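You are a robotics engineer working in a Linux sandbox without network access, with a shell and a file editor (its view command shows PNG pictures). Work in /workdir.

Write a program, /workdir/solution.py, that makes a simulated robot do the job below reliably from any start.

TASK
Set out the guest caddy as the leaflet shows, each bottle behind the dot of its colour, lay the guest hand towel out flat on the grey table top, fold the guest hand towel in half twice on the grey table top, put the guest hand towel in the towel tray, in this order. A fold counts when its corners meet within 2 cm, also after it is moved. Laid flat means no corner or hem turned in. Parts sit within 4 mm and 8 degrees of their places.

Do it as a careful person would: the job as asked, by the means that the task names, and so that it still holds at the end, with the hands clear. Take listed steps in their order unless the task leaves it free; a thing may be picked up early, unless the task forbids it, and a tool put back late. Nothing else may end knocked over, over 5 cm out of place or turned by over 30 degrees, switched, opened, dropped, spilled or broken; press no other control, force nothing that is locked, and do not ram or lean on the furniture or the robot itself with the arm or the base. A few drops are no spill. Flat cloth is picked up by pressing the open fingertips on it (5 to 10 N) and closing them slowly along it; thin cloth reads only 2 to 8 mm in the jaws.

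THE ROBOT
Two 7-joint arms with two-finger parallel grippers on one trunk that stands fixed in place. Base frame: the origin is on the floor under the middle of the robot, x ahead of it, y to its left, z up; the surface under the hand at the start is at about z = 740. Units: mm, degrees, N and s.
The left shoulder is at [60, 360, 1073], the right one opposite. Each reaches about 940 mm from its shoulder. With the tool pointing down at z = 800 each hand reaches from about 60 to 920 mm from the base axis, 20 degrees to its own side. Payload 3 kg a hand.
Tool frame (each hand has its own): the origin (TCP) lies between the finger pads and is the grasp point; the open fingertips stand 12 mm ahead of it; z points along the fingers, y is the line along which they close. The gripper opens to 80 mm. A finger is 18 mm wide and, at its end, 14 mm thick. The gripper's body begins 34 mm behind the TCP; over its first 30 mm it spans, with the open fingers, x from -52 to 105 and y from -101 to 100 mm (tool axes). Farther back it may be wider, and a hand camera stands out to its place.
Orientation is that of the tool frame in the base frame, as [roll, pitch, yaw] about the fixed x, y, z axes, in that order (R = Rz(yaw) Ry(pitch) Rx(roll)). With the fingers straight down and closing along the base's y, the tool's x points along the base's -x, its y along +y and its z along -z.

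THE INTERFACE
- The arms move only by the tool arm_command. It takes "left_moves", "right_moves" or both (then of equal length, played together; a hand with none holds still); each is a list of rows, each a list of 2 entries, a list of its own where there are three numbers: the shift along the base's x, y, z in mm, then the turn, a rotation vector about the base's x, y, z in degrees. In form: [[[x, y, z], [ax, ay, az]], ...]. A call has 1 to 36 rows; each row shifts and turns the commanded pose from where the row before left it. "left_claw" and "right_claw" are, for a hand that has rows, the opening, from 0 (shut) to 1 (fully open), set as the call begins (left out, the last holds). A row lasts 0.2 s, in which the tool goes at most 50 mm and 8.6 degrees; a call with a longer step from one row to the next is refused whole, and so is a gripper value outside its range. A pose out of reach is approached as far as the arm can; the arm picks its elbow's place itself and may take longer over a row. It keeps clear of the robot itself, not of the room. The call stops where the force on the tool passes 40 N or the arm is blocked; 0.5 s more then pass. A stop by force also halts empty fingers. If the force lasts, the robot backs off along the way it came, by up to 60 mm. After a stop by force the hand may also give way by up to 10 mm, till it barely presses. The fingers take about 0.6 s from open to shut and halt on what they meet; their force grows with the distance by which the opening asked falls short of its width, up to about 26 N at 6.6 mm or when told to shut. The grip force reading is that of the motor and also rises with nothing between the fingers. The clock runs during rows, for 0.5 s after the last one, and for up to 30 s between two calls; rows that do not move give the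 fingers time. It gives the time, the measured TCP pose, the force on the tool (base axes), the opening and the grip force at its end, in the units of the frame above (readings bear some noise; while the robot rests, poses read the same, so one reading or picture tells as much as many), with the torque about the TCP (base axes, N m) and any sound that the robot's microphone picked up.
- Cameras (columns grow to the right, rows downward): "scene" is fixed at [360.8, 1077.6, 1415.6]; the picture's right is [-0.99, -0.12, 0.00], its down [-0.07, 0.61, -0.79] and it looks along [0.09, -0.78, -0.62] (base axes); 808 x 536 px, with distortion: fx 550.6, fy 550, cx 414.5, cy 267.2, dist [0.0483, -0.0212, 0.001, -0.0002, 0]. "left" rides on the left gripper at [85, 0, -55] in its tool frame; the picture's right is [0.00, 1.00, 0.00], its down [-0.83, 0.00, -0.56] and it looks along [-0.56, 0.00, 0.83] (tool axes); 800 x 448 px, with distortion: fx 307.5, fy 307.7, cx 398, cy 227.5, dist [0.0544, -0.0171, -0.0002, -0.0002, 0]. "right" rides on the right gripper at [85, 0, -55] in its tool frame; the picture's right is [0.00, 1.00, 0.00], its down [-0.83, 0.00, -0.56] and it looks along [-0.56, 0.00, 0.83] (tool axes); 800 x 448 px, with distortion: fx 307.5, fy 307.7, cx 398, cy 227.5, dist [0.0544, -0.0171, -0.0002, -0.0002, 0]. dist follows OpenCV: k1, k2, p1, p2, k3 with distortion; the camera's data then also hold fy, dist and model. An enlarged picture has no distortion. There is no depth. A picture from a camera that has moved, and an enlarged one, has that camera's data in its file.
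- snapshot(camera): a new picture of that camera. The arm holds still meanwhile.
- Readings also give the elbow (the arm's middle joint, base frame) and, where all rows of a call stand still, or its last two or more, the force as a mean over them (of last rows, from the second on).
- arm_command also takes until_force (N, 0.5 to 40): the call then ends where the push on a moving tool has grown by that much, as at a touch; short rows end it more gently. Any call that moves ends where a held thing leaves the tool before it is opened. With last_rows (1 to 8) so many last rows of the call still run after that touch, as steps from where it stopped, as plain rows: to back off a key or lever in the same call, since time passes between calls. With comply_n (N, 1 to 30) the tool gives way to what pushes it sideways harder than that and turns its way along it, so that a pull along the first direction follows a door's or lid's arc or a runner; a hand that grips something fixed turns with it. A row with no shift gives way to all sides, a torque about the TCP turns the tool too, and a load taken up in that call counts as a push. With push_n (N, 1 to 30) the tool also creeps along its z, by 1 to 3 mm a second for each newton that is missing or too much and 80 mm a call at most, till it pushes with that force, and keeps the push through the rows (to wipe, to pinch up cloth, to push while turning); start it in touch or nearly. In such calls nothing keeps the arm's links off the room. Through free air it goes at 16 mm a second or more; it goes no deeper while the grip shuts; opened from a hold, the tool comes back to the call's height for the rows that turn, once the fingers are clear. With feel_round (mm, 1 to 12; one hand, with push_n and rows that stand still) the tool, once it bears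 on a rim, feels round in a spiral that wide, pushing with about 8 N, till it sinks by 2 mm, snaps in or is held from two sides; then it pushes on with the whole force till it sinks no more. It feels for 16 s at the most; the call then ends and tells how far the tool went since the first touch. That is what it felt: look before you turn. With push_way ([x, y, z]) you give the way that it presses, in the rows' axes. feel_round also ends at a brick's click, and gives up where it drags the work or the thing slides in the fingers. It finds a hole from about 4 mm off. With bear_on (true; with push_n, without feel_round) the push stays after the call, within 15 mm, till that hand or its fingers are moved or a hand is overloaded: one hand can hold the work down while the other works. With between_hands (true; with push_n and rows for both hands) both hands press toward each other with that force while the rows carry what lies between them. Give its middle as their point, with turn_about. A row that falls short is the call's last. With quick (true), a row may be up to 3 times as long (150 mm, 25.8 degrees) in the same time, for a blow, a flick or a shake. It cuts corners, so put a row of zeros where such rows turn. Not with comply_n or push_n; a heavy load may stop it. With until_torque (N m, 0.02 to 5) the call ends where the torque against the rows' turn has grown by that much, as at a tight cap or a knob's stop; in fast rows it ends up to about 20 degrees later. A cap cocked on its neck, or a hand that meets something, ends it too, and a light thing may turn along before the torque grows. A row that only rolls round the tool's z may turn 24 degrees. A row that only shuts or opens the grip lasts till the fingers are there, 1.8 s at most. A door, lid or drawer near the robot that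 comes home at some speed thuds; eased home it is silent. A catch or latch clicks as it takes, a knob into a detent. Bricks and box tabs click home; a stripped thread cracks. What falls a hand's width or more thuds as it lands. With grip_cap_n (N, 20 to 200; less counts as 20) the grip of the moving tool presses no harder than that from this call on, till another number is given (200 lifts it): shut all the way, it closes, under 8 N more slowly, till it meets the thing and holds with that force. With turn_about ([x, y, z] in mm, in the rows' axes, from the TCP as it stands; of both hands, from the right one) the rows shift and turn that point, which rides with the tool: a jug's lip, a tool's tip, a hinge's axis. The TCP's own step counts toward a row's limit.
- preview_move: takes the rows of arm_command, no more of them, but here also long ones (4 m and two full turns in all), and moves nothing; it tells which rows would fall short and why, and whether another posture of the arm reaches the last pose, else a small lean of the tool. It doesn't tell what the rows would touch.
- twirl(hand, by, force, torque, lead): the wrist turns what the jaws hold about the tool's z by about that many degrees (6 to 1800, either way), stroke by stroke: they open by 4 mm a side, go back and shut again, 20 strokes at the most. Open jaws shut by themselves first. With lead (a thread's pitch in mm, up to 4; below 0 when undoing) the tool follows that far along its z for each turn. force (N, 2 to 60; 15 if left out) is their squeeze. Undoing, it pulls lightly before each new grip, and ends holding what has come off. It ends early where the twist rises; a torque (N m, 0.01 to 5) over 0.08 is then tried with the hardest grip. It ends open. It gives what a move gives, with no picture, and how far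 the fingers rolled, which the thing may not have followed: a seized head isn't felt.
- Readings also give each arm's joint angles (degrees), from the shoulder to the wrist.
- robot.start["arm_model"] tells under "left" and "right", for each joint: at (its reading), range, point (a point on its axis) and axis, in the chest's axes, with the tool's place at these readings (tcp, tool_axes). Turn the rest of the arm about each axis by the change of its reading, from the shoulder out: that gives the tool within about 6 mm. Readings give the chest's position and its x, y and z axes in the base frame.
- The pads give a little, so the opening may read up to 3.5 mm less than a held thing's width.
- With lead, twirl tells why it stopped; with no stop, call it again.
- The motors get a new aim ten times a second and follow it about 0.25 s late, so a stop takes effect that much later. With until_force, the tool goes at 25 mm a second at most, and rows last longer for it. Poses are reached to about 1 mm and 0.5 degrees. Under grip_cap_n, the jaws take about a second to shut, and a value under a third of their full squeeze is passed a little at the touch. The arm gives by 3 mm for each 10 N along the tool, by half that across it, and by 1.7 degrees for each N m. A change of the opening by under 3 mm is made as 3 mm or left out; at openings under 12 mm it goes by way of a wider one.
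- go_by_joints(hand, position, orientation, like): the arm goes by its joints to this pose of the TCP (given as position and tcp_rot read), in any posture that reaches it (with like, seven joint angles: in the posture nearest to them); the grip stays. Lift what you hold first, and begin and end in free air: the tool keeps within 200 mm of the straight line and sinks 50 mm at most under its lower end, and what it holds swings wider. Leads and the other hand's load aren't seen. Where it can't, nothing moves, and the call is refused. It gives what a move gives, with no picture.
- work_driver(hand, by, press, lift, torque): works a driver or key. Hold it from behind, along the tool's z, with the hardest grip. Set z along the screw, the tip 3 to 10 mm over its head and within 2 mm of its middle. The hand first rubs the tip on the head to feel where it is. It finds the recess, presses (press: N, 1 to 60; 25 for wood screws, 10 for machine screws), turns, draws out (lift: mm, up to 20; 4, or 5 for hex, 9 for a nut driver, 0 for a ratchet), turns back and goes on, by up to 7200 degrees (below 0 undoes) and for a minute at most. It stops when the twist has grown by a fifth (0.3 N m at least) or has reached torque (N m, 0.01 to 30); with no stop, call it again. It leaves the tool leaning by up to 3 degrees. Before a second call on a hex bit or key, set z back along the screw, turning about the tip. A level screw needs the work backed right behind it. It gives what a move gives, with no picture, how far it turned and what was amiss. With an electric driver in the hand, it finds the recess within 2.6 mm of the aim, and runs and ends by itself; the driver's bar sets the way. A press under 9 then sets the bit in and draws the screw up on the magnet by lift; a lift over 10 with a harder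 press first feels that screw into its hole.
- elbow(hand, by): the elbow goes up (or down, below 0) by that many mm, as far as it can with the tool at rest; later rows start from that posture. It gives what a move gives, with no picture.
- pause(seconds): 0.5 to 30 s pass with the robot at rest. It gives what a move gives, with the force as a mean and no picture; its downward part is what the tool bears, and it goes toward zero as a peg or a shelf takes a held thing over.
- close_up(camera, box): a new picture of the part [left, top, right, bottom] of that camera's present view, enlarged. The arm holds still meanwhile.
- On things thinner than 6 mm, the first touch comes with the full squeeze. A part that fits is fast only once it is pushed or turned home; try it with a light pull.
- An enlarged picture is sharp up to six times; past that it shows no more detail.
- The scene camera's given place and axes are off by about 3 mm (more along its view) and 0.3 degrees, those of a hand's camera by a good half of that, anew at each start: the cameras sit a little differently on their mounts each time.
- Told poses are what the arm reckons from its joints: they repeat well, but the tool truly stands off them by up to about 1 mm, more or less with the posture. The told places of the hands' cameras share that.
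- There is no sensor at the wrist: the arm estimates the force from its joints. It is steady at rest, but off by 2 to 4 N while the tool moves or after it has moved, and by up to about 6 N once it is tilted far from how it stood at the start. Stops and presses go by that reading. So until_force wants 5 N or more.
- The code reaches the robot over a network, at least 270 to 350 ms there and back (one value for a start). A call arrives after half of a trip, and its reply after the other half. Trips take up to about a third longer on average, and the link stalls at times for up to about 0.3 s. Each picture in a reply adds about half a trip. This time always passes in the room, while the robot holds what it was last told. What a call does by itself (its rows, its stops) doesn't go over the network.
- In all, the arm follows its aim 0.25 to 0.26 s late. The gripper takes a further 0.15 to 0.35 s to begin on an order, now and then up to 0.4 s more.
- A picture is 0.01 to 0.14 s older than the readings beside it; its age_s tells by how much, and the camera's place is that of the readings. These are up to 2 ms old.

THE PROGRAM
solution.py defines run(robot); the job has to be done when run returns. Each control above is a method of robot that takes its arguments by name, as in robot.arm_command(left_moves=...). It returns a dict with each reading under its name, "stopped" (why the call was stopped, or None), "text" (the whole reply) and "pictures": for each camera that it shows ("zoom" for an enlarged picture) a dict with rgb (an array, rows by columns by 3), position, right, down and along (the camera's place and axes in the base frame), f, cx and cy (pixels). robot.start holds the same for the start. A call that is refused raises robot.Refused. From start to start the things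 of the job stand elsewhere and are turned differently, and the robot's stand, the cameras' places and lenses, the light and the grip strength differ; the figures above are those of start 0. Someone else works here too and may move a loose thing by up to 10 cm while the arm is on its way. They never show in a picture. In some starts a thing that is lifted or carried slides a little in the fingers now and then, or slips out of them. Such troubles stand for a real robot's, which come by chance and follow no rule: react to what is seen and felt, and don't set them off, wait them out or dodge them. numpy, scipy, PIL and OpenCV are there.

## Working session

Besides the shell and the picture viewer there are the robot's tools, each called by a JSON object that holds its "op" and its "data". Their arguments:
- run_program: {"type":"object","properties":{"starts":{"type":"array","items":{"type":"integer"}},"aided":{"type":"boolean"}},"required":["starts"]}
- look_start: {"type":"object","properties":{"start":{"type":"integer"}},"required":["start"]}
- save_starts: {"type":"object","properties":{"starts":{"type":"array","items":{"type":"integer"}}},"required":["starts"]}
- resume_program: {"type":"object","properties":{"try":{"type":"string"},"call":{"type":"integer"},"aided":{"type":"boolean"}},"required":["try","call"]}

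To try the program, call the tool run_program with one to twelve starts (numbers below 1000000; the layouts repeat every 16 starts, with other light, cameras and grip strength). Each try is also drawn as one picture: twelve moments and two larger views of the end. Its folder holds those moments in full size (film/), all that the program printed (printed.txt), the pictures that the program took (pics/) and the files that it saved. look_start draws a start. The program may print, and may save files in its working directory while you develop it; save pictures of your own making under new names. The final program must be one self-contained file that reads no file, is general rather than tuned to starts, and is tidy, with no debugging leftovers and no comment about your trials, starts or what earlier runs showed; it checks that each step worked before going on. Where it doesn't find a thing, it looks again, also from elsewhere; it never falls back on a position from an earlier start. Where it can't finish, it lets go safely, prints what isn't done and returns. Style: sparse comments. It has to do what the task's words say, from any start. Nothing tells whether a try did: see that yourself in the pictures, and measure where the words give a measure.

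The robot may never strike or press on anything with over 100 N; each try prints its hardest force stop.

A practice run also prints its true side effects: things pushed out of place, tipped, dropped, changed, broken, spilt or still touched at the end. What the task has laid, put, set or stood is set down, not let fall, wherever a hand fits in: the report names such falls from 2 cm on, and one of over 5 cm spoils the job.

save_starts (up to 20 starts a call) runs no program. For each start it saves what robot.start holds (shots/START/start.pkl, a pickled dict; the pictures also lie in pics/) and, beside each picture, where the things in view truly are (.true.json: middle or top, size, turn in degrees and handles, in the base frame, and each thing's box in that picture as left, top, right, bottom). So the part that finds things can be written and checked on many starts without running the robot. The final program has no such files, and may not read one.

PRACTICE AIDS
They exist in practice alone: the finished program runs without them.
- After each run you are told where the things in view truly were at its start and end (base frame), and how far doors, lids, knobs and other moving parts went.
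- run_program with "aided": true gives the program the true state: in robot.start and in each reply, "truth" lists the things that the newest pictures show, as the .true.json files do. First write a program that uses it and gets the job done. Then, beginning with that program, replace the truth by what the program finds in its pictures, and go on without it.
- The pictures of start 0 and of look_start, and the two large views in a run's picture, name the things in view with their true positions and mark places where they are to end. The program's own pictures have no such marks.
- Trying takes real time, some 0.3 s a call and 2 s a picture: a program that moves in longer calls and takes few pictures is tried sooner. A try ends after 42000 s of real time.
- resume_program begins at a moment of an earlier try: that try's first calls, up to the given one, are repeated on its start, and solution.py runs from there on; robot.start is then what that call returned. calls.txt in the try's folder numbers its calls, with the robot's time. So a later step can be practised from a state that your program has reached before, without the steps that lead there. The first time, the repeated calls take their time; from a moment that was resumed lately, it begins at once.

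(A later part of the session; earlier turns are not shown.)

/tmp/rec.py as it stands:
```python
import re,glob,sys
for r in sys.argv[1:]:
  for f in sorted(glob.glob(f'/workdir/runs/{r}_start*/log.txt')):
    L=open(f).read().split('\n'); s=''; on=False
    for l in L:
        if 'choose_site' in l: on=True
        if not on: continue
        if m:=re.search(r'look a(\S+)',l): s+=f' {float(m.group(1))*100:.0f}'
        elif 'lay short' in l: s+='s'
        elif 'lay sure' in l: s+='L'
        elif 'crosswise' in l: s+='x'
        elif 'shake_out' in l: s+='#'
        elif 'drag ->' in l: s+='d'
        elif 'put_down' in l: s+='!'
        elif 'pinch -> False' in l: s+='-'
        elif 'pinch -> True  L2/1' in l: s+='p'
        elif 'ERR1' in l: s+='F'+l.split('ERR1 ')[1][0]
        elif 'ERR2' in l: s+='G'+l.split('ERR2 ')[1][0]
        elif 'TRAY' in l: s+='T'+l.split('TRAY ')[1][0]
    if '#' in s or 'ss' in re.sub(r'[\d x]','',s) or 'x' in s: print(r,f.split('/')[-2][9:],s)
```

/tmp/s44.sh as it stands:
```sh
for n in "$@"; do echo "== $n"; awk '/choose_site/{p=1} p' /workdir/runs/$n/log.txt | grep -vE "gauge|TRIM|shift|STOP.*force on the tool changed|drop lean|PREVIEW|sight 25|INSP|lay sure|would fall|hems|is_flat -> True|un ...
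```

{"op": "run_program", "data": {"starts": [322,323,324,325,326,327,328,330,331,332,333,335], "aided": true}}

```text
start 322: the program ran to its end; ended at 1189 s after 529 calls; force stops 0; side effects: none; picture: runs/054_start322/film.png
truly, at the start (base frame, mm): guest shampoo bottle middle [456.0, -272.0, 786.0], turned -75.0 degrees; guest conditioner bottle middle [504.0, -356.0, 786.0], turned -73.0 degrees; guest lotion bottle middle [627.0, -190.0, 786.0], turned 150.0 degrees; guest beaker middle [405.0, -535.0, 783.0], turned -145.0 degrees; guest soap dish middle [499.0, -126.0, 748.0], turned 168.0 degrees; guest soap middle [523.0, -475.0, 751.0], turned 98.0 degrees; guest toothbrush middle [399.0, -397.0, 761.0], turned 2.0 degrees; guest hand towel middle [534.0, -11.0, 763.0], its own corners [[572.0, -74.0, 743.0], [634.0, 3.0, 743.0], [595.0, 107.0, 743.0], [361.0, 25.0, 748.0]], 31% lying open; grey table top top [688.0, 0.0, 740.0], turned -90.0 degrees; towel tray top [577.0, 376.0, 746.0], turned -85.0 degrees; toothbrush rest middle [400.0, -373.0, 749.0], turned -88.0 degrees; guest caddy middle [642.0, -360.0, 757.0], turned -90.0 degrees; towel tray middle [577.0, 376.0, 757.0], turned -85.0 degrees; caddy leaflet middle [857.0, -412.0, 873.0], turned -87.0 degrees
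truly, at the end (base frame, mm): guest shampoo bottle middle [678.0, -262.0, 794.0], turned -74.0 degrees; guest conditioner bottle middle [678.0, -306.0, 794.0], turned -73.0 degrees; guest lotion bottle middle [678.0, -349.0, 794.0], turned 150.0 degrees; guest beaker middle [672.0, -407.0, 791.0], turned -145.0 degrees; guest soap dish middle [604.0, -295.0, 756.0], turned 90.0 degrees; guest soap middle [605.0, -296.0, 764.0], turned 91.0 degrees; guest toothbrush middle [678.0, -458.0, 832.0], turned -90.0 degrees; guest hand towel middle [581.0, 367.0, 758.0], its own corners [[684.0, 440.0, 758.0], [674.0, 443.0, 755.0], [671.0, 434.0, 749.0], [684.0, 430.0, 769.0]], 27% lying open; towel tray top [577.0, 376.0, 746.0], turned -85.0 degrees
Done.

start 323: the program ran to its end; ended at 1018 s after 504 calls; force stops 0; side effects: none; picture: runs/054_start323/film.png
truly, at the start (base frame, mm): guest shampoo bottle middle [403.0, -168.0, 786.0], turned -92.0 degrees; guest conditioner bottle middle [491.0, -309.0, 786.0], turned -75.0 degrees; guest lotion bottle middle [489.0, -104.0, 786.0], turned 80.0 degrees; guest beaker middle [482.0, -374.0, 783.0], turned 179.0 degrees; guest soap dish middle [374.0, -439.0, 748.0], turned 0.0 degrees; guest soap middle [457.0, -239.0, 751.0], turned -39.0 degrees; guest toothbrush middle [331.0, -274.0, 761.0], turned -35.0 degrees; guest hand towel middle [467.0, 102.0, 761.0], its own corners [[466.0, 32.0, 743.0], [560.0, 66.0, 743.0], [583.0, 159.0, 743.0], [339.0, 221.0, 748.0]], 30% lying open; grey table top top [638.0, 100.0, 740.0], turned -90.0 degrees; towel tray top [487.0, 505.0, 746.0], turned -81.0 degrees; guest caddy middle [592.0, -260.0, 757.0], turned -90.0 degrees; caddy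 leaflet middle [802.0, -172.0, 873.0], turned -92.0 degrees; toothbrush rest middle [346.0, -255.0, 749.0], turned -125.0 degrees; towel tray middle [487.0, 505.0, 757.0], turned -81.0 degrees
truly, at the end (base frame, mm): guest shampoo bottle middle [627.0, -161.0, 794.0], turned -92.0 degrees; guest conditioner bottle middle [628.0, -206.0, 794.0], turned -75.0 degrees; guest lotion bottle middle [628.0, -249.0, 794.0], turned 80.0 degrees; guest beaker middle [621.0, -307.0, 791.0], turned 180.0 degrees; guest soap dish middle [555.0, -195.0, 756.0], turned 90.0 degrees; guest soap middle [555.0, -195.0, 764.0], turned -90.0 degrees; guest toothbrush middle [628.0, -359.0, 832.0], turned -90.0 degrees; guest hand towel middle [492.0, 495.0, 759.0], its own corners [[577.0, 568.0, 749.0], [585.0, 565.0, 775.0], [585.0, 581.0, 760.0], [577.0, 577.0, 755.0]], 27% lying open; grey table top top [638.0, 100.0, 740.0], turned -90.0 degrees; towel tray top [487.0, 505.0, 746.0], turned -81.0 degrees; towel tray middle [487.0, 505.0, 757.0], turned -81.0 degrees
Done.

start 324: the program ran to its end; ended at 942 s after 470 calls; force stops 0; side effects: none; picture: runs/054_start324/film.png
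truly, at the start (base frame, mm): guest shampoo bottle middle [550.0, -338.0, 786.0], turned 27.0 degrees; guest conditioner bottle middle [585.0, -401.0, 786.0], turned -96.0 degrees; guest lotion bottle middle [581.0, -191.0, 786.0], turned -83.0 degrees; guest beaker middle [630.0, -569.0, 783.0], turned -133.0 degrees; guest soap dish middle [674.0, -109.0, 748.0], turned -72.0 degrees; guest soap middle [519.0, -410.0, 751.0], turned -126.0 degrees; guest toothbrush middle [468.0, -244.0, 761.0], turned 3.0 degrees; guest hand towel middle [595.0, -5.0, 767.0], its own corners [[601.0, -80.0, 743.0], [709.0, -117.0, 758.0], [673.0, -50.0, 778.0], [507.0, 121.0, 765.0]], 23% lying open; grey table top top [738.0, 0.0, 740.0], turned -90.0 degrees; towel tray top [681.0, 420.0, 746.0], turned -72.0 degrees; guest caddy middle [692.0, -360.0, 757.0], turned -90.0 degrees; toothbrush rest middle [468.0, -219.0, 749.0], turned -87.0 degrees; caddy leaflet middle [926.0, -359.0, 873.0], turned -92.0 degrees; towel tray middle [681.0, 420.0, 757.0], turned -72.0 degrees
truly, at the end (base frame, mm): guest shampoo bottle middle [729.0, -262.0, 794.0], turned 28.0 degrees; guest conditioner bottle middle [729.0, -305.0, 794.0], turned -95.0 degrees; guest lotion bottle middle [729.0, -350.0, 794.0], turned -83.0 degrees; guest beaker middle [722.0, -406.0, 791.0], turned -132.0 degrees; guest soap dish middle [657.0, -295.0, 756.0], turned -90.0 degrees; guest soap middle [658.0, -295.0, 764.0], turned -91.0 degrees; guest toothbrush middle [729.0, -458.0, 832.0], turned -86.0 degrees; guest hand towel middle [690.0, 411.0, 758.0], its own corners [[779.0, 494.0, 755.0], [770.0, 506.0, 757.0], [776.0, 490.0, 772.0], [774.0, 488.0, 749.0]], 28% lying open; towel tray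 top [681.0, 420.0, 746.0], turned -72.0 degrees
Done.

start 325: the program ran to its end; ended at 1778 s after 792 calls; force stops 0; side effects: none; picture: runs/054_start325/film.png
truly, at the start (base frame, mm): guest shampoo bottle middle [492.0, -516.0, 786.0], turned -79.0 degrees; guest conditioner bottle middle [552.0, -568.0, 786.0], turned -55.0 degrees; guest lotion bottle middle [561.0, -480.0, 786.0], turned -120.0 degrees; guest beaker middle [618.0, -748.0, 783.0], turned 58.0 degrees; guest soap dish middle [461.0, -425.0, 748.0], turned -48.0 degrees; guest soap middle [629.0, -357.0, 751.0], turned -159.0 degrees; guest toothbrush middle [439.0, -574.0, 761.0], turned 0.0 degrees; guest hand towel middle [586.0, -165.0, 762.0], its own corners [[618.0, -229.0, 743.0], [684.0, -155.0, 743.0], [655.0, -57.0, 743.0], [412.0, -122.0, 750.0]], 31% lying open; grey table top top [738.0, -200.0, 740.0], turned -90.0 degrees; towel tray top [592.0, 119.0, 746.0], turned -115.0 degrees; toothbrush rest middle [440.0, -550.0, 749.0], turned -90.0 degrees; towel tray middle [592.0, 119.0, 757.0], turned -115.0 degrees; guest caddy middle [692.0, -560.0, 757.0], turned -90.0 degrees
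truly, at the end (base frame, mm): guest lotion bottle middle [728.0, -550.0, 794.0], turned -120.0 degrees; guest beaker middle [721.0, -606.0, 791.0], turned 59.0 degrees; guest soap dish middle [656.0, -495.0, 756.0], turned -90.0 degrees; guest soap middle [655.0, -495.0, 764.0], turned -90.0 degrees; guest toothbrush middle [729.0, -658.0, 832.0], turned -87.0 degrees; guest hand towel middle [576.0, -136.0, 755.0], its own corners [[553.0, -362.0, 743.0], [664.0, -298.0, 743.0], [509.0, 71.0, 773.0], [698.0, 17.0, 776.0]], 51% lying open; grey table top top [738.0, -200.0, 740.0], turned -90.0 degrees; towel tray top [578.0, 122.0, 746.0], turned -117.0 degrees; toothbrush rest middle [440.0, -550.0, 749.0], turned -90.0 degrees
Not done, towel: its corners meeting within 2 cm

start 326: the program ran to its end; ended at 778 s after 384 calls; force stops 0; side effects: none; picture: runs/054_start326/film.png
truly, at the start (base frame, mm): guest shampoo bottle middle [527.0, -348.0, 786.0], turned -116.0 degrees; guest conditioner bottle middle [572.0, -422.0, 786.0], turned -62.0 degrees; guest lotion bottle middle [544.0, -259.0, 786.0], turned -116.0 degrees; guest beaker middle [485.0, -512.0, 783.0], turned -132.0 degrees; guest soap dish middle [505.0, -194.0, 748.0], turned -174.0 degrees; guest soap middle [613.0, -581.0, 751.0], turned -149.0 degrees; guest toothbrush middle [459.0, -369.0, 761.0], turned 8.0 degrees; guest hand towel middle [559.0, 25.0, 762.0], its own corners [[569.0, -44.0, 743.0], [658.0, 7.0, 743.0], [660.0, 98.0, 743.0], [413.0, 118.0, 752.0]], 30% lying open; grey table top top [738.0, 0.0, 740.0], turned -90.0 degrees; towel tray top [644.0, 351.0, 746.0], turned -68.0 degrees; guest caddy middle [692.0, -360.0, 757.0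], turned -90.0 degrees; toothbrush rest middle [457.0, -345.0, 749.0], turned -82.0 degrees; caddy leaflet middle [907.0, -366.0, 873.0], turned -98.0 degrees; towel tray middle [644.0, 351.0, 757.0], turned -68.0 degrees
truly, at the end (base frame, mm): guest shampoo bottle middle [727.0, -263.0, 794.0], turned -119.0 degrees; guest conditioner bottle middle [728.0, -306.0, 794.0], turned -62.0 degrees; guest lotion bottle middle [728.0, -349.0, 794.0], turned -116.0 degrees; guest beaker middle [720.0, -407.0, 791.0], turned -131.0 degrees; guest soap dish middle [656.0, -296.0, 756.0], turned 90.0 degrees; guest soap middle [656.0, -294.0, 764.0], turned -90.0 degrees; guest toothbrush middle [728.0, -458.0, 832.0], turned -86.0 degrees; guest hand towel middle [646.0, 342.0, 758.0], its own corners [[719.0, 440.0, 755.0], [714.0, 445.0, 761.0], [713.0, 435.0, 769.0], [720.0, 430.0, 749.0]], 27% lying open; towel tray top [644.0, 351.0, 746.0], turned -68.0 degrees
Done.

start 327: the program ran to its end; ended at 1008 s after 482 calls; force stops 0; side effects: none; picture: runs/054_start327/film.png
truly, at the start (base frame, mm): guest shampoo bottle middle [517.0, -238.0, 786.0], turned -74.0 degrees; guest conditioner bottle middle [457.0, -206.0, 786.0], turned -107.0 degrees; guest lotion bottle middle [632.0, -84.0, 786.0], turned -81.0 degrees; guest beaker middle [518.0, -423.0, 783.0], turned -135.0 degrees; guest soap dish middle [443.0, -84.0, 748.0], turned -19.0 degrees; guest soap middle [459.0, -317.0, 751.0], turned -97.0 degrees; guest toothbrush middle [390.0, -254.0, 761.0], turned 3.0 degrees; guest hand towel middle [560.0, 168.0, 761.0], its own corners [[583.0, 101.0, 743.0], [658.0, 165.0, 743.0], [643.0, 267.0, 743.0], [400.0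, 240.0, 750.0]], 31% lying open; grey table top top [688.0, 100.0, 740.0], turned -90.0 degrees; towel tray top [634.0, 421.0, 746.0], turned -79.0 degrees; guest caddy middle [642.0, -260.0, 757.0], turned -90.0 degrees; toothbrush rest middle [390.0, -230.0, 749.0], turned -87.0 degrees; towel tray middle [634.0, 421.0, 757.0], turned -79.0 degrees; caddy leaflet middle [878.0, -207.0, 873.0], turned -90.0 degrees
truly, at the end (base frame, mm): guest shampoo bottle middle [678.0, -161.0, 794.0], turned -74.0 degrees; guest conditioner bottle middle [678.0, -206.0, 794.0], turned -106.0 degrees; guest lotion bottle middle [678.0, -250.0, 794.0], turned -81.0 degrees; guest beaker middle [672.0, -306.0, 791.0], turned -135.0 degrees; guest soap dish middle [606.0, -195.0, 756.0], turned -90.0 degrees; guest soap middle [606.0, -195.0, 764.0], turned -90.0 degrees; guest toothbrush middle [679.0, -358.0, 832.0], turned -88.0 degrees; guest hand towel middle [642.0, 410.0, 758.0], its own corners [[729.0, 488.0, 779.0], [718.0, 491.0, 749.0], [716.0, 501.0, 754.0], [732.0, 499.0, 755.0]], 28% lying open; grey table top top [688.0, 100.0, 740.0], turned -90.0 degrees; towel tray top [634.0, 421.0, 746.0], turned -79.0 degrees
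Done.

start 328: the program ran to its end; ended at 1347 s after 625 calls; force stops 0; side effects: none; picture: runs/054_start328/film.png
truly, at the start (base frame, mm): guest shampoo bottle middle [458.0, -277.0, 786.0], turned -167.0 degrees; guest conditioner bottle middle [514.0, -324.0, 786.0], turned -109.0 degrees; guest lotion bottle middle [515.0, -236.0, 786.0], turned -18.0 degrees; guest beaker middle [502.0, -511.0, 783.0], turned -84.0 degrees; guest soap dish middle [501.0, -132.0, 748.0], turned 102.0 degrees; guest soap middle [500.0, -423.0, 751.0], turned -83.0 degrees; guest toothbrush middle [395.0, -379.0, 761.0], turned 1.0 degrees; guest hand towel middle [535.0, 144.0, 766.0], its own corners [[567.0, 83.0, 743.0], [632.0, 150.0, 743.0], [606.0, 247.0, 773.0], [369.0, 194.0, 744.0]], 28% lying open; grey table top top [688.0, 50.0, 740.0], turned -90.0 degrees; towel tray top [646.0, 365.0, 746.0], turned -64.0 degrees; towel tray middle [646.0, 365.0, 757.0], turned -64.0 degrees; guest caddy middle [642.0, -310.0, 757.0], turned -90.0 degrees; toothbrush rest middle [396.0, -355.0, 749.0], turned -89.0 degrees; caddy leaflet middle [851.0, -211.0, 873.0], turned -88.0 degrees
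truly, at the end (base frame, mm): guest shampoo bottle middle [678.0, -213.0, 794.0], turned -166.0 degrees; guest conditioner bottle middle [679.0, -256.0, 794.0], turned -109.0 degrees; guest lotion bottle middle [679.0, -301.0, 794.0], turned -18.0 degrees; guest beaker middle [671.0, -356.0, 791.0], turned -83.0 degrees; guest soap dish middle [606.0, -246.0, 756.0], turned 90.0 degrees; guest soap middle [604.0, -246.0, 764.0], turned -89.0 degrees; guest toothbrush middle [678.0, -410.0, 832.0], turned -89.0 degrees; guest hand towel middle [652.0, 360.0, 759.0], its own corners [[729.0, 454.0, 754.0], [719.0, 463.0, 758.0], [725.0, 450.0, 768.0], [733.0, 448.0, 749.0]], 27% lying open; grey table top top [688.0, 50.0, 740.0], turned -90.0 degrees; towel tray top [646.0, 365.0, 746.0], turned -64.0 degrees
Done.

start 330: the program ran to its end; ended at 651 s after 355 calls; force stops 0; side effects: none; picture: runs/054_start330/film.png
truly, at the start (base frame, mm): guest shampoo bottle middle [525.0, -312.0, 786.0], turned -56.0 degrees; guest conditioner bottle middle [574.0, -410.0, 786.0], turned -112.0 degrees; guest lotion bottle middle [462.0, -221.0, 786.0], turned 67.0 degrees; guest beaker middle [473.0, -513.0, 783.0], turned -128.0 degrees; guest soap dish middle [558.0, -151.0, 748.0], turned 177.0 degrees; guest soap middle [648.0, -562.0, 751.0], turned -40.0 degrees; guest toothbrush middle [443.0, -365.0, 761.0], turned -14.0 degrees; guest hand towel middle [576.0, -14.0, 762.0], its own corners [[592.0, -81.0, 743.0], [677.0, -26.0, 743.0], [666.0, 76.0, 743.0], [423.0, 66.0, 747.0]], 29% lying open; grey table top top [738.0, 0.0, 740.0], turned -90.0 degrees; towel tray top [710.0, 375.0, 746.0], turned -68.0 degrees;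 toothbrush rest middle [450.0, -342.0, 749.0], turned -104.0 degrees; guest caddy middle [692.0, -360.0, 757.0], turned -90.0 degrees; towel tray middle [710.0, 375.0, 757.0], turned -68.0 degrees
truly, at the end (base frame, mm): guest shampoo bottle middle [728.0, -262.0, 794.0], turned -56.0 degrees; guest conditioner bottle middle [729.0, -306.0, 794.0], turned -111.0 degrees; guest lotion bottle middle [729.0, -350.0, 794.0], turned 67.0 degrees; guest beaker middle [722.0, -407.0, 791.0], turned -127.0 degrees; guest soap dish middle [654.0, -295.0, 759.0], turned 90.0 degrees; guest soap middle [648.0, -562.0, 751.0], turned -40.0 degrees; guest toothbrush middle [729.0, -458.0, 832.0], turned -90.0 degrees; guest hand towel middle [718.0, 373.0, 757.0], its own corners [[785.0, 465.0, 767.0], [790.0, 465.0, 749.0], [787.0, 474.0, 754.0], [786.0, 477.0, 760.0]], 27% lying open; towel tray top [710.0, 375.0, 746.0], turned -68.0 degrees
Not done, caddy: soap dish, soap

start 331: the program ran to its end; ended at 1725 s after 765 calls; force stops 0; side effects: none; picture: runs/054_start331/film.png
truly, at the start (base frame, mm): guest shampoo bottle middle [463.0, -386.0, 786.0], turned -68.0 degrees; guest conditioner bottle middle [537.0, -498.0, 786.0], turned 90.0 degrees; guest lotion bottle middle [633.0, -244.0, 786.0], turned -102.0 degrees; guest beaker middle [435.0, -598.0, 783.0], turned -54.0 degrees; guest soap dish middle [478.0, -240.0, 748.0], turned -113.0 degrees; guest soap middle [613.0, -631.0, 751.0], turned 162.0 degrees; guest toothbrush middle [398.0, -417.0, 761.0], turned -5.0 degrees; guest hand towel middle [600.0, -21.0, 762.0], its own corners [[631.0, -81.0, 743.0], [697.0, -11.0, 743.0], [682.0, 72.0, 743.0],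 [441.0, 40.0, 752.0]], 29% lying open; grey table top top [688.0, -50.0, 740.0], turned -90.0 degrees; towel tray top [575.0, 300.0, 746.0], turned -113.0 degrees; toothbrush rest middle [401.0, -393.0, 749.0], turned -95.0 degrees; guest caddy middle [642.0, -410.0, 757.0], turned -90.0 degrees; towel tray middle [575.0, 300.0, 757.0], turned -113.0 degrees
truly, at the end (base frame, mm): guest shampoo bottle middle [678.0, -311.0, 794.0], turned -68.0 degrees; guest conditioner bottle middle [677.0, -355.0, 794.0], turned 90.0 degrees; guest lotion bottle middle [678.0, -399.0, 794.0], turned -88.0 degrees; guest beaker middle [672.0, -455.0, 791.0], turned -54.0 degrees; guest soap dish middle [606.0, -344.0, 756.0], turned -90.0 degrees; guest soap middle [606.0, -345.0, 764.0], turned 92.0 degrees; guest toothbrush middle [680.0, -509.0, 832.0], turned -90.0 degrees; guest hand towel middle [467.0, 60.0, 749.0], its own corners [[398.0, -189.0, 746.0], [567.0, 10.0, 749.0], [429.0, 285.0, 757.0], [656.0, 125.0, 745.0]], 57% lying open; grey table top top [688.0, -50.0, 740.0], turned -90.0 degrees; toothbrush rest middle [401.0, -393.0, 749.0], turned -95.0 degrees
Not done, towel: its corners meeting within 2 cm

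start 332: the program ran to its end; ended at 666 s after 358 calls; force stops 0; side effects: none; picture: runs/054_start332/film.png
truly, at the start (base frame, mm): guest shampoo bottle middle [420.0, -263.0, 786.0], turned 42.0 degrees; guest conditioner bottle middle [478.0, -254.0, 786.0], turned -104.0 degrees; guest lotion bottle middle [578.0, -95.0, 786.0], turned -59.0 degrees; guest beaker middle [452.0, -367.0, 783.0], turned 167.0 degrees; guest soap dish middle [427.0, -493.0, 748.0], turned 138.0 degrees; guest soap middle [363.0, -28.0, 751.0], turned 154.0 degrees; guest toothbrush middle [329.0, -253.0, 761.0], turned -23.0 degrees; guest hand towel middle [524.0, 149.0, 762.0], its own corners [[556.0, 87.0, 743.0], [619.0, 161.0, 743.0], [591.0, 258.0, 743.0], [350.0, 191.0, 750.0]], 31% lying open; grey table top top [638.0, 100.0, 740.0], turned -90.0 degrees; towel tray top [583.0, 475.0, 746.0], turned -76.0 degrees; caddy leaflet middle [795.0, -218.0, 873.0], turned -83.0 degrees; guest caddy middle [592.0, -260.0, 757.0], turned -90.0 degrees; towel tray middle [583.0, 475.0, 757.0], turned -76.0 degrees; toothbrush rest middle [339.0, -232.0, 749.0], turned -113.0 degrees
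truly, at the end (base frame, mm): guest shampoo bottle middle [627.0, -161.0, 794.0], turned 43.0 degrees; guest conditioner bottle middle [627.0, -205.0, 794.0], turned -104.0 degrees; guest lotion bottle middle [627.0, -250.0, 794.0], turned -58.0 degrees; guest beaker middle [622.0, -307.0, 791.0], turned 168.0 degrees; guest soap dish middle [555.0, -195.0, 756.0], turned 90.0 degrees; guest soap middle [555.0, -194.0, 764.0], turned 90.0 degrees; guest toothbrush middle [628.0, -358.0, 832.0], turned -91.0 degrees; guest hand towel middle [587.0, 462.0, 758.0], its own corners [[675.0, 542.0, 765.0], [667.0, 545.0, 749.0], [668.0, 548.0, 755.0], [673.0, 552.0, 759.0]], 27% lying open; towel tray top [583.0, 475.0, 746.0], turned -76.0 degrees
Done.

start 333: the program ran to its end; ended at 1732 s after 788 calls; force stops 2, the hardest at 45 N; side effects: none; picture: runs/054_start333/film.png
truly, at the start (base frame, mm): guest shampoo bottle middle [350.0, -200.0, 786.0], turned -107.0 degrees; guest conditioner bottle middle [384.0, -343.0, 786.0], turned 98.0 degrees; guest lotion bottle middle [425.0, -22.0, 786.0], turned -17.0 degrees; guest beaker middle [564.0, -435.0, 783.0], turned 168.0 degrees; guest soap dish middle [242.0, -96.0, 748.0], turned -101.0 degrees; guest soap middle [296.0, -398.0, 751.0], turned -89.0 degrees; guest toothbrush middle [235.0, -243.0, 761.0], turned 5.0 degrees; guest hand towel middle [417.0, 142.0, 761.0], its own corners [[420.0, 74.0, 743.0], [514.0, 119.0, 743.0], [526.0, 203.0, 743.0], [281.0, 246.0, 749.0]], 31% lying open; grey table top top [538.0, 100.0, 740.0], turned -90.0 degrees; towel tray top [393.0, 394.0, 746.0], turned -75.0 degrees; caddy leaflet middle [745.0, -130.0, 873.0],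 turned -85.0 degrees; guest caddy middle [492.0, -260.0, 757.0], turned -90.0 degrees; towel tray middle [393.0, 394.0, 757.0], turned -75.0 degrees
truly, at the end (base frame, mm): guest conditioner bottle middle [529.0, -206.0, 794.0], turned 68.0 degrees; guest lotion bottle middle [529.0, -250.0, 794.0], turned -16.0 degrees; guest beaker middle [522.0, -306.0, 791.0], turned 169.0 degrees; guest soap dish middle [455.0, -194.0, 756.0], turned -90.0 degrees; guest soap middle [454.0, -194.0, 764.0], turned 91.0 degrees; guest toothbrush middle [529.0, -358.0, 832.0], turned -90.0 degrees; guest hand towel middle [343.0, 68.0, 746.0], its own corners [[461.0, 202.0, 748.0], [419.0, -81.0, 755.0], [420.0, -82.0, 743.0], [461.0, 192.0, 743.0]], 51% lying open; grey table top top [538.0, 100.0, 740.0], turned -90.0 degrees; towel tray top [394.0, 394.0, 746.0], turned -76.0 degrees; towel tray middle [394.0, 394.0, 757.0], turned -76.0 degrees
Not done, towel: its corners meeting within 2 cm

start 335: the program ran to its end; ended at 824 s after 437 calls; force stops 1, the hardest at 40 N; side effects: none; picture: runs/054_start335/film.png
truly, at the start (base frame, mm): guest shampoo bottle middle [452.0, -221.0, 786.0], turned -100.0 degrees; guest conditioner bottle middle [542.0, -414.0, 786.0], turned 167.0 degrees; guest lotion bottle middle [504.0, -252.0, 786.0], turned -80.0 degrees; guest beaker middle [584.0, -557.0, 783.0], turned -105.0 degrees; guest soap dish middle [418.0, -100.0, 748.0], turned -96.0 degrees; guest soap middle [491.0, -342.0, 751.0], turned 104.0 degrees; guest toothbrush middle [386.0, -341.0, 761.0], turned -22.0 degrees; guest hand towel middle [552.0, 33.0, 762.0], its own corners [[577.0, -32.0, 743.0], [651.0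, 31.0, 743.0], [640.0, 127.0, 743.0], [397.0, 107.0, 745.0]], 28% lying open; grey table top top [688.0, 50.0, 740.0], turned -90.0 degrees; towel tray top [603.0, 386.0, 746.0], turned -61.0 degrees; toothbrush rest middle [396.0, -319.0, 749.0], turned -112.0 degrees; guest caddy middle [642.0, -310.0, 757.0], turned -90.0 degrees; towel tray middle [603.0, 386.0, 757.0], turned -61.0 degrees; caddy leaflet middle [860.0, -284.0, 873.0], turned -100.0 degrees
truly, at the end (base frame, mm): guest shampoo bottle middle [677.0, -211.0, 794.0], turned -101.0 degrees; guest conditioner bottle middle [677.0, -257.0, 794.0], turned 167.0 degrees; guest lotion bottle middle [678.0, -300.0, 794.0], turned -79.0 degrees; guest beaker middle [671.0, -356.0, 791.0], turned -104.0 degrees; guest soap dish middle [606.0, -244.0, 756.0], turned -89.0 degrees; guest soap middle [605.0, -245.0, 764.0], turned 90.0 degrees; guest toothbrush middle [678.0, -410.0, 832.0], turned -91.0 degrees; guest hand towel middle [608.0, 379.0, 758.0], its own corners [[677.0, 487.0, 759.0], [670.0, 480.0, 753.0], [676.0, 473.0, 749.0], [679.0, 477.0, 772.0]], 27% lying open; towel tray top [603.0, 386.0, 746.0], turned -61.0 degrees
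Done.
```

```bash
cd /workdir; python /tmp/rec.py 054; grep -nE "dish|soap" runs/054_start330/log.txt | cut -c1-230 | head -60
```

```text
054 322  31s 72L 101F0 50pL 57d 45Lx 29sx 55s 47L 86L 100F1 51 25 25GT 25 25 26 26TT
054 325  32d 31L 99F0 51p 50p 49pL 100F1 51 51 51 51 51p 49pL 98F1 51 25GT 25 25 25 25 26TF 26 26 26 26 26 26# 52s 30sx 58L 47sx 67d 48s! 50s! 41s 35- 34- 33sx
054 328  30d 32L 99F1 50 25 26GT 25 25 25 25 25TF 25 25 25 25 25 25# 45s 47s 38sx 45d 47L 98F1 46- 45- 45 24GT 24 24 26 26TT
054 331  30L 100F1 51 25 25GT 25 25 25 25 25TF 25 25 42pL 61L 100F0 51pL 100F0 52p 50p 49pL 93L 101F0 51p 50p 50- 50p 49# 48sx
054 333  32d 37L 101F1 51 25GT 26 26 26 26 26TF 26 26 40pL 60d 48Lx 44L 101F1 53p 52s 33L 56- 56s 31s 32s 33L 62L 101F1 51
18:150 268.0 plan soap dish -> [Plan(46 right [ 514. -153.  761.   87.    1.   10.] [ 650. -256.  769.    0.   10.    0.]) True]   
20:172 310.5 is_home soap dish . -> False [0.41, 0.31, 0.16, 0.11, 0.67] T[654.0, -295.0] z748.0 tilt7 yaw90.0 seat[ 652.8 -296. ] 
21:172 310.5 put_in soap dish -> True [0.65, 0.62, 0.45, 0.14, 0.09]  cpu2
22:184 318.1 plan soap dish -> [None False]   
23:192 318.1 plan soap dish -> [None False]   
24:192 318.1 put_in soap dish -> False   
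25:202 328.5 plan soap dish -> [None False]   
26:202 328.5 put_in soap dish -> False   
27:202 328.5 set_out -> [soap dish soap] [0.72, 0.72, 0.73, 0.72, 0.69]  cpu17
77:354 644.8 plan soap dish -> [None False]   
78:354 644.8 put_in soap dish -> False   
79:354 644.8 set_out -> [soap dish soap] [0.56, 0.74, 0.81]  
80:354 644.8 DONE {'caddy': ['soap dish', 'soap'], 'towel': []}
```

```bash
cd /workdir; bash /tmp/s44.sh 054_start325 054_start331 054_start333; grep -h "passed its\|blocked" runs/054_start33[35]/log.txt | cut -c1-160
```

```text
== 054_start325
362 choose_site -> None [ 416.5 -218.9] [ 616.5 -218.9] -1 edge 383 cpu2;370 look a0.32 [188,193,199,241];398 pleat -> True [12.3];407 drag -> True ;418 look a0.31 [197,162,228,239];443 True L1/1 d34 gap[4.8,4.4];452 taut 127.66 ;476 look a0.99 [415,296,409,297];499 True L1/1 d34 gap[4.8,4.8]
516 ERR1 0 [-9,13,17] [21,19,12];527 look a0.51 [207,301,209,301];549 True L2/1 d48 gap[4.0,9.7];568 look a0.50 [199,310,200,300];589 True L2/1 d48 gap[5.5,7.9];604 look a0.49 [204,311,199,300];627 True L2/1 d48 gap[5.9,4.8];633 taut 119.61 ;659 look a1.00 [417,296,415,295];681 True L1/1 d34 gap[4.6,4.2]
698 ERR1 1 [-13,12,7] [9,17,2];709 look a0.51 [207,306,206,304];722 look a0.51 [208,306,207,304];731 look a0.51 [208,306,205,304];741 look a0.51 [208,306,205,304];749 look a0.51 [208,306,205,304];755 choose_site -> None [ 439.2 -226.9] [ 719.2 -186.9] -1 edge 383 ;777 True L2/1 d48 gap[8.8,6.8];794 look a0.49 [206,304,191,303];817 True L2/1 d48 gap[5.1,6.6];823 taut 122.94 ;851 look a0.98 [417,298,411,286];875 True L1/1 d34 gap[5.1,4.4]
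892 ERR1 1 [-11,8,9] [3,17,10];907 look a0.51 [209,302,210,303];933 True L2/2 d56 gap[14.1,7.7]
966 ERR2 True 16.3 [[-10,8,9],[-1,10,13],[-4,-6,28]] 16;1004 True L4/4 d66 gap[18.7];1021 transfer -> True ;1056 True L4/1 d44 gap[3.5];1090 True L4/1 d44 gap[7.0]
1104 TRAY False 21.2 [[-6,9,16],[7,5,18],[8,-11,31]] 25;1110 transfer -> False ;1112 transfer -> False ;1114 transfer -> False ;1115 transfer -> False ;1117 choose_site -> None [ 461.9 -218.9] [ 661.9 -218.9] -1 edge 383 ;1117 transfer -> False ;1145 True L4/1 d44 gap[5.5];1170 shake_out -> None ;1186 look a0.52 False;1208 True L1/1 d34 gap[5.3,5.1]; lay short;1216 taut 125.72 ;1241 look a0.30 [77,332,131,348];1262 True L1/1 d34 gap[5.3,5.7]; lay short;1277 taut 188.79 ;1277 crosswise_site -> [ 481.9 -128.9] ;1302 look a0.58 [72,406,281,405];1325 True L1/1 d34 gap[5.5,4.8];1333 taut 125.87 ;1358 look a0.47 [371,94,275,368];1381 True L1/1 d34 gap[4.6,11.0]; lay short;1393 taut 168.18 ;1393 crosswise_site -> [ 481.9 -128.9] ;1419 look a0.67 [393,279,201,353];1437 pleat -> True [8.8];1445 drag -> True ;1451 look a0.48 False; STOP 669 1473 (left hand): the held thing left the tool;1479 True L1/1 d34 gap[4.6,5.5]; lay short; SHORT 673 1481 left hand out of reach,approached as far as the arm can row 7 (row 7: the arm would meet the ; SHORT 676 1485 left hand out of reach,approached as far as the arm can row 1 (row 1: the arm would meet the ;1490 put_down -> False ;1501 look a0.50 False;1530 True L1/1 d34 gap[4.4,3.1]; lay short; SHORT 701 1532 left hand out of reach,approached as far as the arm can row 8 (row 8: the arm would meet the ;1541 put_down -> False ;1560 look a0.41 [340,172,241,185];1588 True L1/1 d34 gap[4.6,5.7]; lay short;1597 taut 112.01 ;1622 look a0.35 [127,301,197,313];1650 False L1/1 d34 gap[5.5,0.0];1663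 look a0.34 False;1692 False L1/1 d38 gap[6.2,0.0];1705 look a0.33 False;1729 True L1/1 d42 gap[16.3,8.1]; lay short;1743 taut 188.64 ;1743 crosswise_site -> [ 481.9 -128.9] ;1758 GIVEUP time;1772 set_out -> [] 
1772 DONE {'caddy': [],'towel': ['its corners meeting within 2 cm']};
== 054_start331
472 choose_site -> None [373.5 -46. ] [573.5 -46. ] -1 edge 338 cpu3;479 look a0.30 [188,191,186,234];502 True L1/1 d34 gap[4.6,5.5];511 taut 122.31 ;535 look a1.00 [414,298,416,293];559 True L1/1 d34 gap[4.6,4.6]
582 ERR1 1 [-7,10,13] [13,14,9];593 look a0.51 [206,305,210,301];623 True L2/2 d56 gap[6.0,6.9];680 True L4/1 d44 gap[3.4]
702 ERR2 True 18.6 [[-3,12,8],[-12,22,11],[-9,6,29]] 25;746 True L4/4 d66 gap[18.1];765 transfer -> True ;790 True L4/1 d44 gap[12.5];819 True L4/1 d44 gap[13.2]
830 TRAY False 41.6 [[45,-2,15],[36,-5,28],[38,-42,31]] 56;853 True L4/4 d66 gap[16.4];870 transfer -> True ;906 True L4/2 d60 gap[7.6];928 look a0.42 [199,300,108,305];950 True L2/1 d48 gap[6.7,5.5];956 taut 125.66 ;985 look a0.61 False;1005 True L1/1 d34 gap[2.9,4.3];1011 taut 132.94 ;1036 look a1.00 [416,298,415,291];1058 True L1/1 d34 gap[4.8,4.8]
1078 ERR1 0 [-14,8,16] [14,20,10];1091 look a0.51 [206,308,211,305];1111 True L2/1 d48 gap[3.6,5.0];1117 taut 128.25 ;1143 look a1.00 [416,297,417,295];1166 True L1/1 d34 gap[4.3,4.5]
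1184 ERR1 0 [-14,17,16] [20,21,1];1195 look a0.52 [209,308,212,305];1215 True L2/1 d48 gap[3.6,8.5];1233 look a0.50 [202,309,198,304];1255 True L2/1 d48 gap[3.5,9.0];1269 look a0.49 [202,309,197,304];1291 True L2/1 d48 gap[3.1,4.5];1297 taut 117.52 ;1326 look a0.93 [410,297,381,297];1347 True L1/1 d34 gap[4.8,4.5];1354 taut 130.11 ;1381 look a1.01 [419,298,415,296];1404 True L1/1 d34 gap[3.4,5.5]
1421 ERR1 0 [-8,12,7] [17,19,0];1432 look a0.51 [207,306,211,303];1452 True L2/1 d48 gap[5.6,9.7];1467 look a0.50 [201,301,200,303];1490 True L2/1 d48 gap[4.8,9.0];1505 look a0.50 [202,304,198,303];1531 False L2/1 d48 gap[5.7,0.0];1545 look a0.50 [199,304,202,302];1566 True L2/1 d48 gap[9.1,4.5];1583 look a0.49 [200,305,199,302];1612 pleat -> True [6.2];1638 shake_out -> None ;1652 look a0.48 False;1674 True L1/1 d34 gap[6.2,6.3]; lay short;1685 taut 164.54 ;1685 crosswise_site -> [393.5 4. ] ;1702 GIVEUP time;1715 set_out -> [] 
1715 DONE {'caddy': [],'towel': ['its corners meeting within 2 cm']};
== 054_start333
497 choose_site -> None [206.6 33.9] [446.6 73.9] 1 edge 187 cpu3;510 look a0.32 [186,197,187,230];527 pleat -> True [9.4];534 drag -> True ;537 look a0.37 [193,230,213,233];564 True L1/1 d34 gap[4.7,5.2];573 taut 124.25 ;604 look a1.01 [416,297,416,297];625 True L1/1 d34 gap[4.4,4.7]
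642 ERR1 1 [-9,8,13] [2,11,15];653 look a0.51 [210,302,207,304];680 True L2/2 d56 gap[8.3,13.3]
710 ERR2 True 16.1 [[-7,9,10],[2,13,15],[-2,-4,32]] 17;736 True L4/4 d66 gap[19.0];751 transfer -> True ;773 True L4/1 d44 gap[3.1];802 True L4/1 d44 gap[5.5]
818 TRAY False 20.2 [[1,2,15],[18,2,15],[19,-19,35]] 27;839 True L4/4 d66 gap[20.8];855 transfer -> True ;879 True L4/2 d60 gap[7.5];898 look a0.40 False;918 True L2/1 d48 gap[7.0,5.7];924 taut 124.07 ;951 look a0.60 False;981 pleat -> True [4.9];990 drag -> True ;1001 look a0.48 False;1022 True L1/1 d34 gap[4.4,3.9];1037 taut 188.23 ;1037 crosswise_site -> [226.6 123.9] ; SHORT 526 1052 left hand out of reach,approached as far as the arm can row 4 (row 4: joint 4 at its end (1 i;1064 look a0.44 [251,279,196,416];1085 True L1/1 d34 gap[2.9,4.4];1095 taut 132.32 ;1126 look a1.01 [417,295,417,298];1150 True L1/1 d34 gap[3.6,4.7]; sight 70 None jaw [[[16,0,15]],[[13,0,10]]] [3.1,4.7]
1168 ERR1 1 [-19,51,0] [46,52,0];1178 look a0.53 [186,338,194,306];1199 True L2/1 d48 gap[9.9,4.4];1215 look a0.52 [183,338,179,304];1235 True L1/1 d34 gap[6.2,4.7]; lay short;1242 taut 133.74 ;1265 look a0.33 [127,313,121,340]; STOP 616 1280 (left hand): the force on the tool passed its limit at 45 N (the readings are from after the ;1286 True L1/1 d34 gap[4.7,4.9];1292 taut 139.00 ;1319 look a0.56 [189,349,198,311]; STOP 633 1330 (left hand): the arm was blocked (arm near the robot's body);1334 False L1/1 d34 gap[None,None] [None,None];1343 look a0.56 [186,350,197,312];1365 True L1/1 d38 gap[6.0,6.5]; lay short;1372 taut 135.53 ;1396 look a0.31 [118,316,111,340];1417 True L1/1 d34 gap[6.8,6.2]; lay short;1424 taut 135.28 ;1448 look a0.32 [121,316,110,340]; STOP 684 1467 (left hand): the force on the tool passed its limit at 45 N (the readings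 are from after the ;1472 True L1/1 d34 gap[8.3,5.7]; lay short;1478 taut 121.91 ;1509 look a0.33 [156,308,104,347]; STOP 704 1527 (left hand): the held thing left the tool;1532 True L1/1 d34 gap[5.2,5.2];1538 taut 134.97 ;1569 look a0.62 [261,300,227,311];1589 True L1/1 d34 gap[3.1,4.7];1595 taut 134.85 ;1622 look a1.01 [417,298,419,298];1655 True L1/1 d34 gap[3.4,4.7]
1672 ERR1 1 [-1,10,6] [3,12,10];1685 look a0.51 [210,304,206,298];1707 True L2/2 d56 gap[7.8,2.9];1711 GIVEUP time;1727 set_out -> [] 
1727 DONE {'caddy': [],'towel': ['its corners meeting within 2 cm']};
  STOP 616 1280.7 stopped in row 3 (left hand): the force on the tool passed its limit at 45 N (the readings are from after the stop); the commanded pose is now
  STOP 633 1330.2 stopped in row 2 (left hand): the arm was blocked (arm near the robot's body); the commanded pose is now the measured one
  STOP 684 1467.7 stopped in row 3 (left hand): the force on the tool passed its limit at 45 N (the readings are from after the stop); the commanded pose is now
  STOP 135 208.4 stopped in row 10 (right hand): the force on the tool passed its limit at 40 N (the readings are from after the stop); the commanded pose is no
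```

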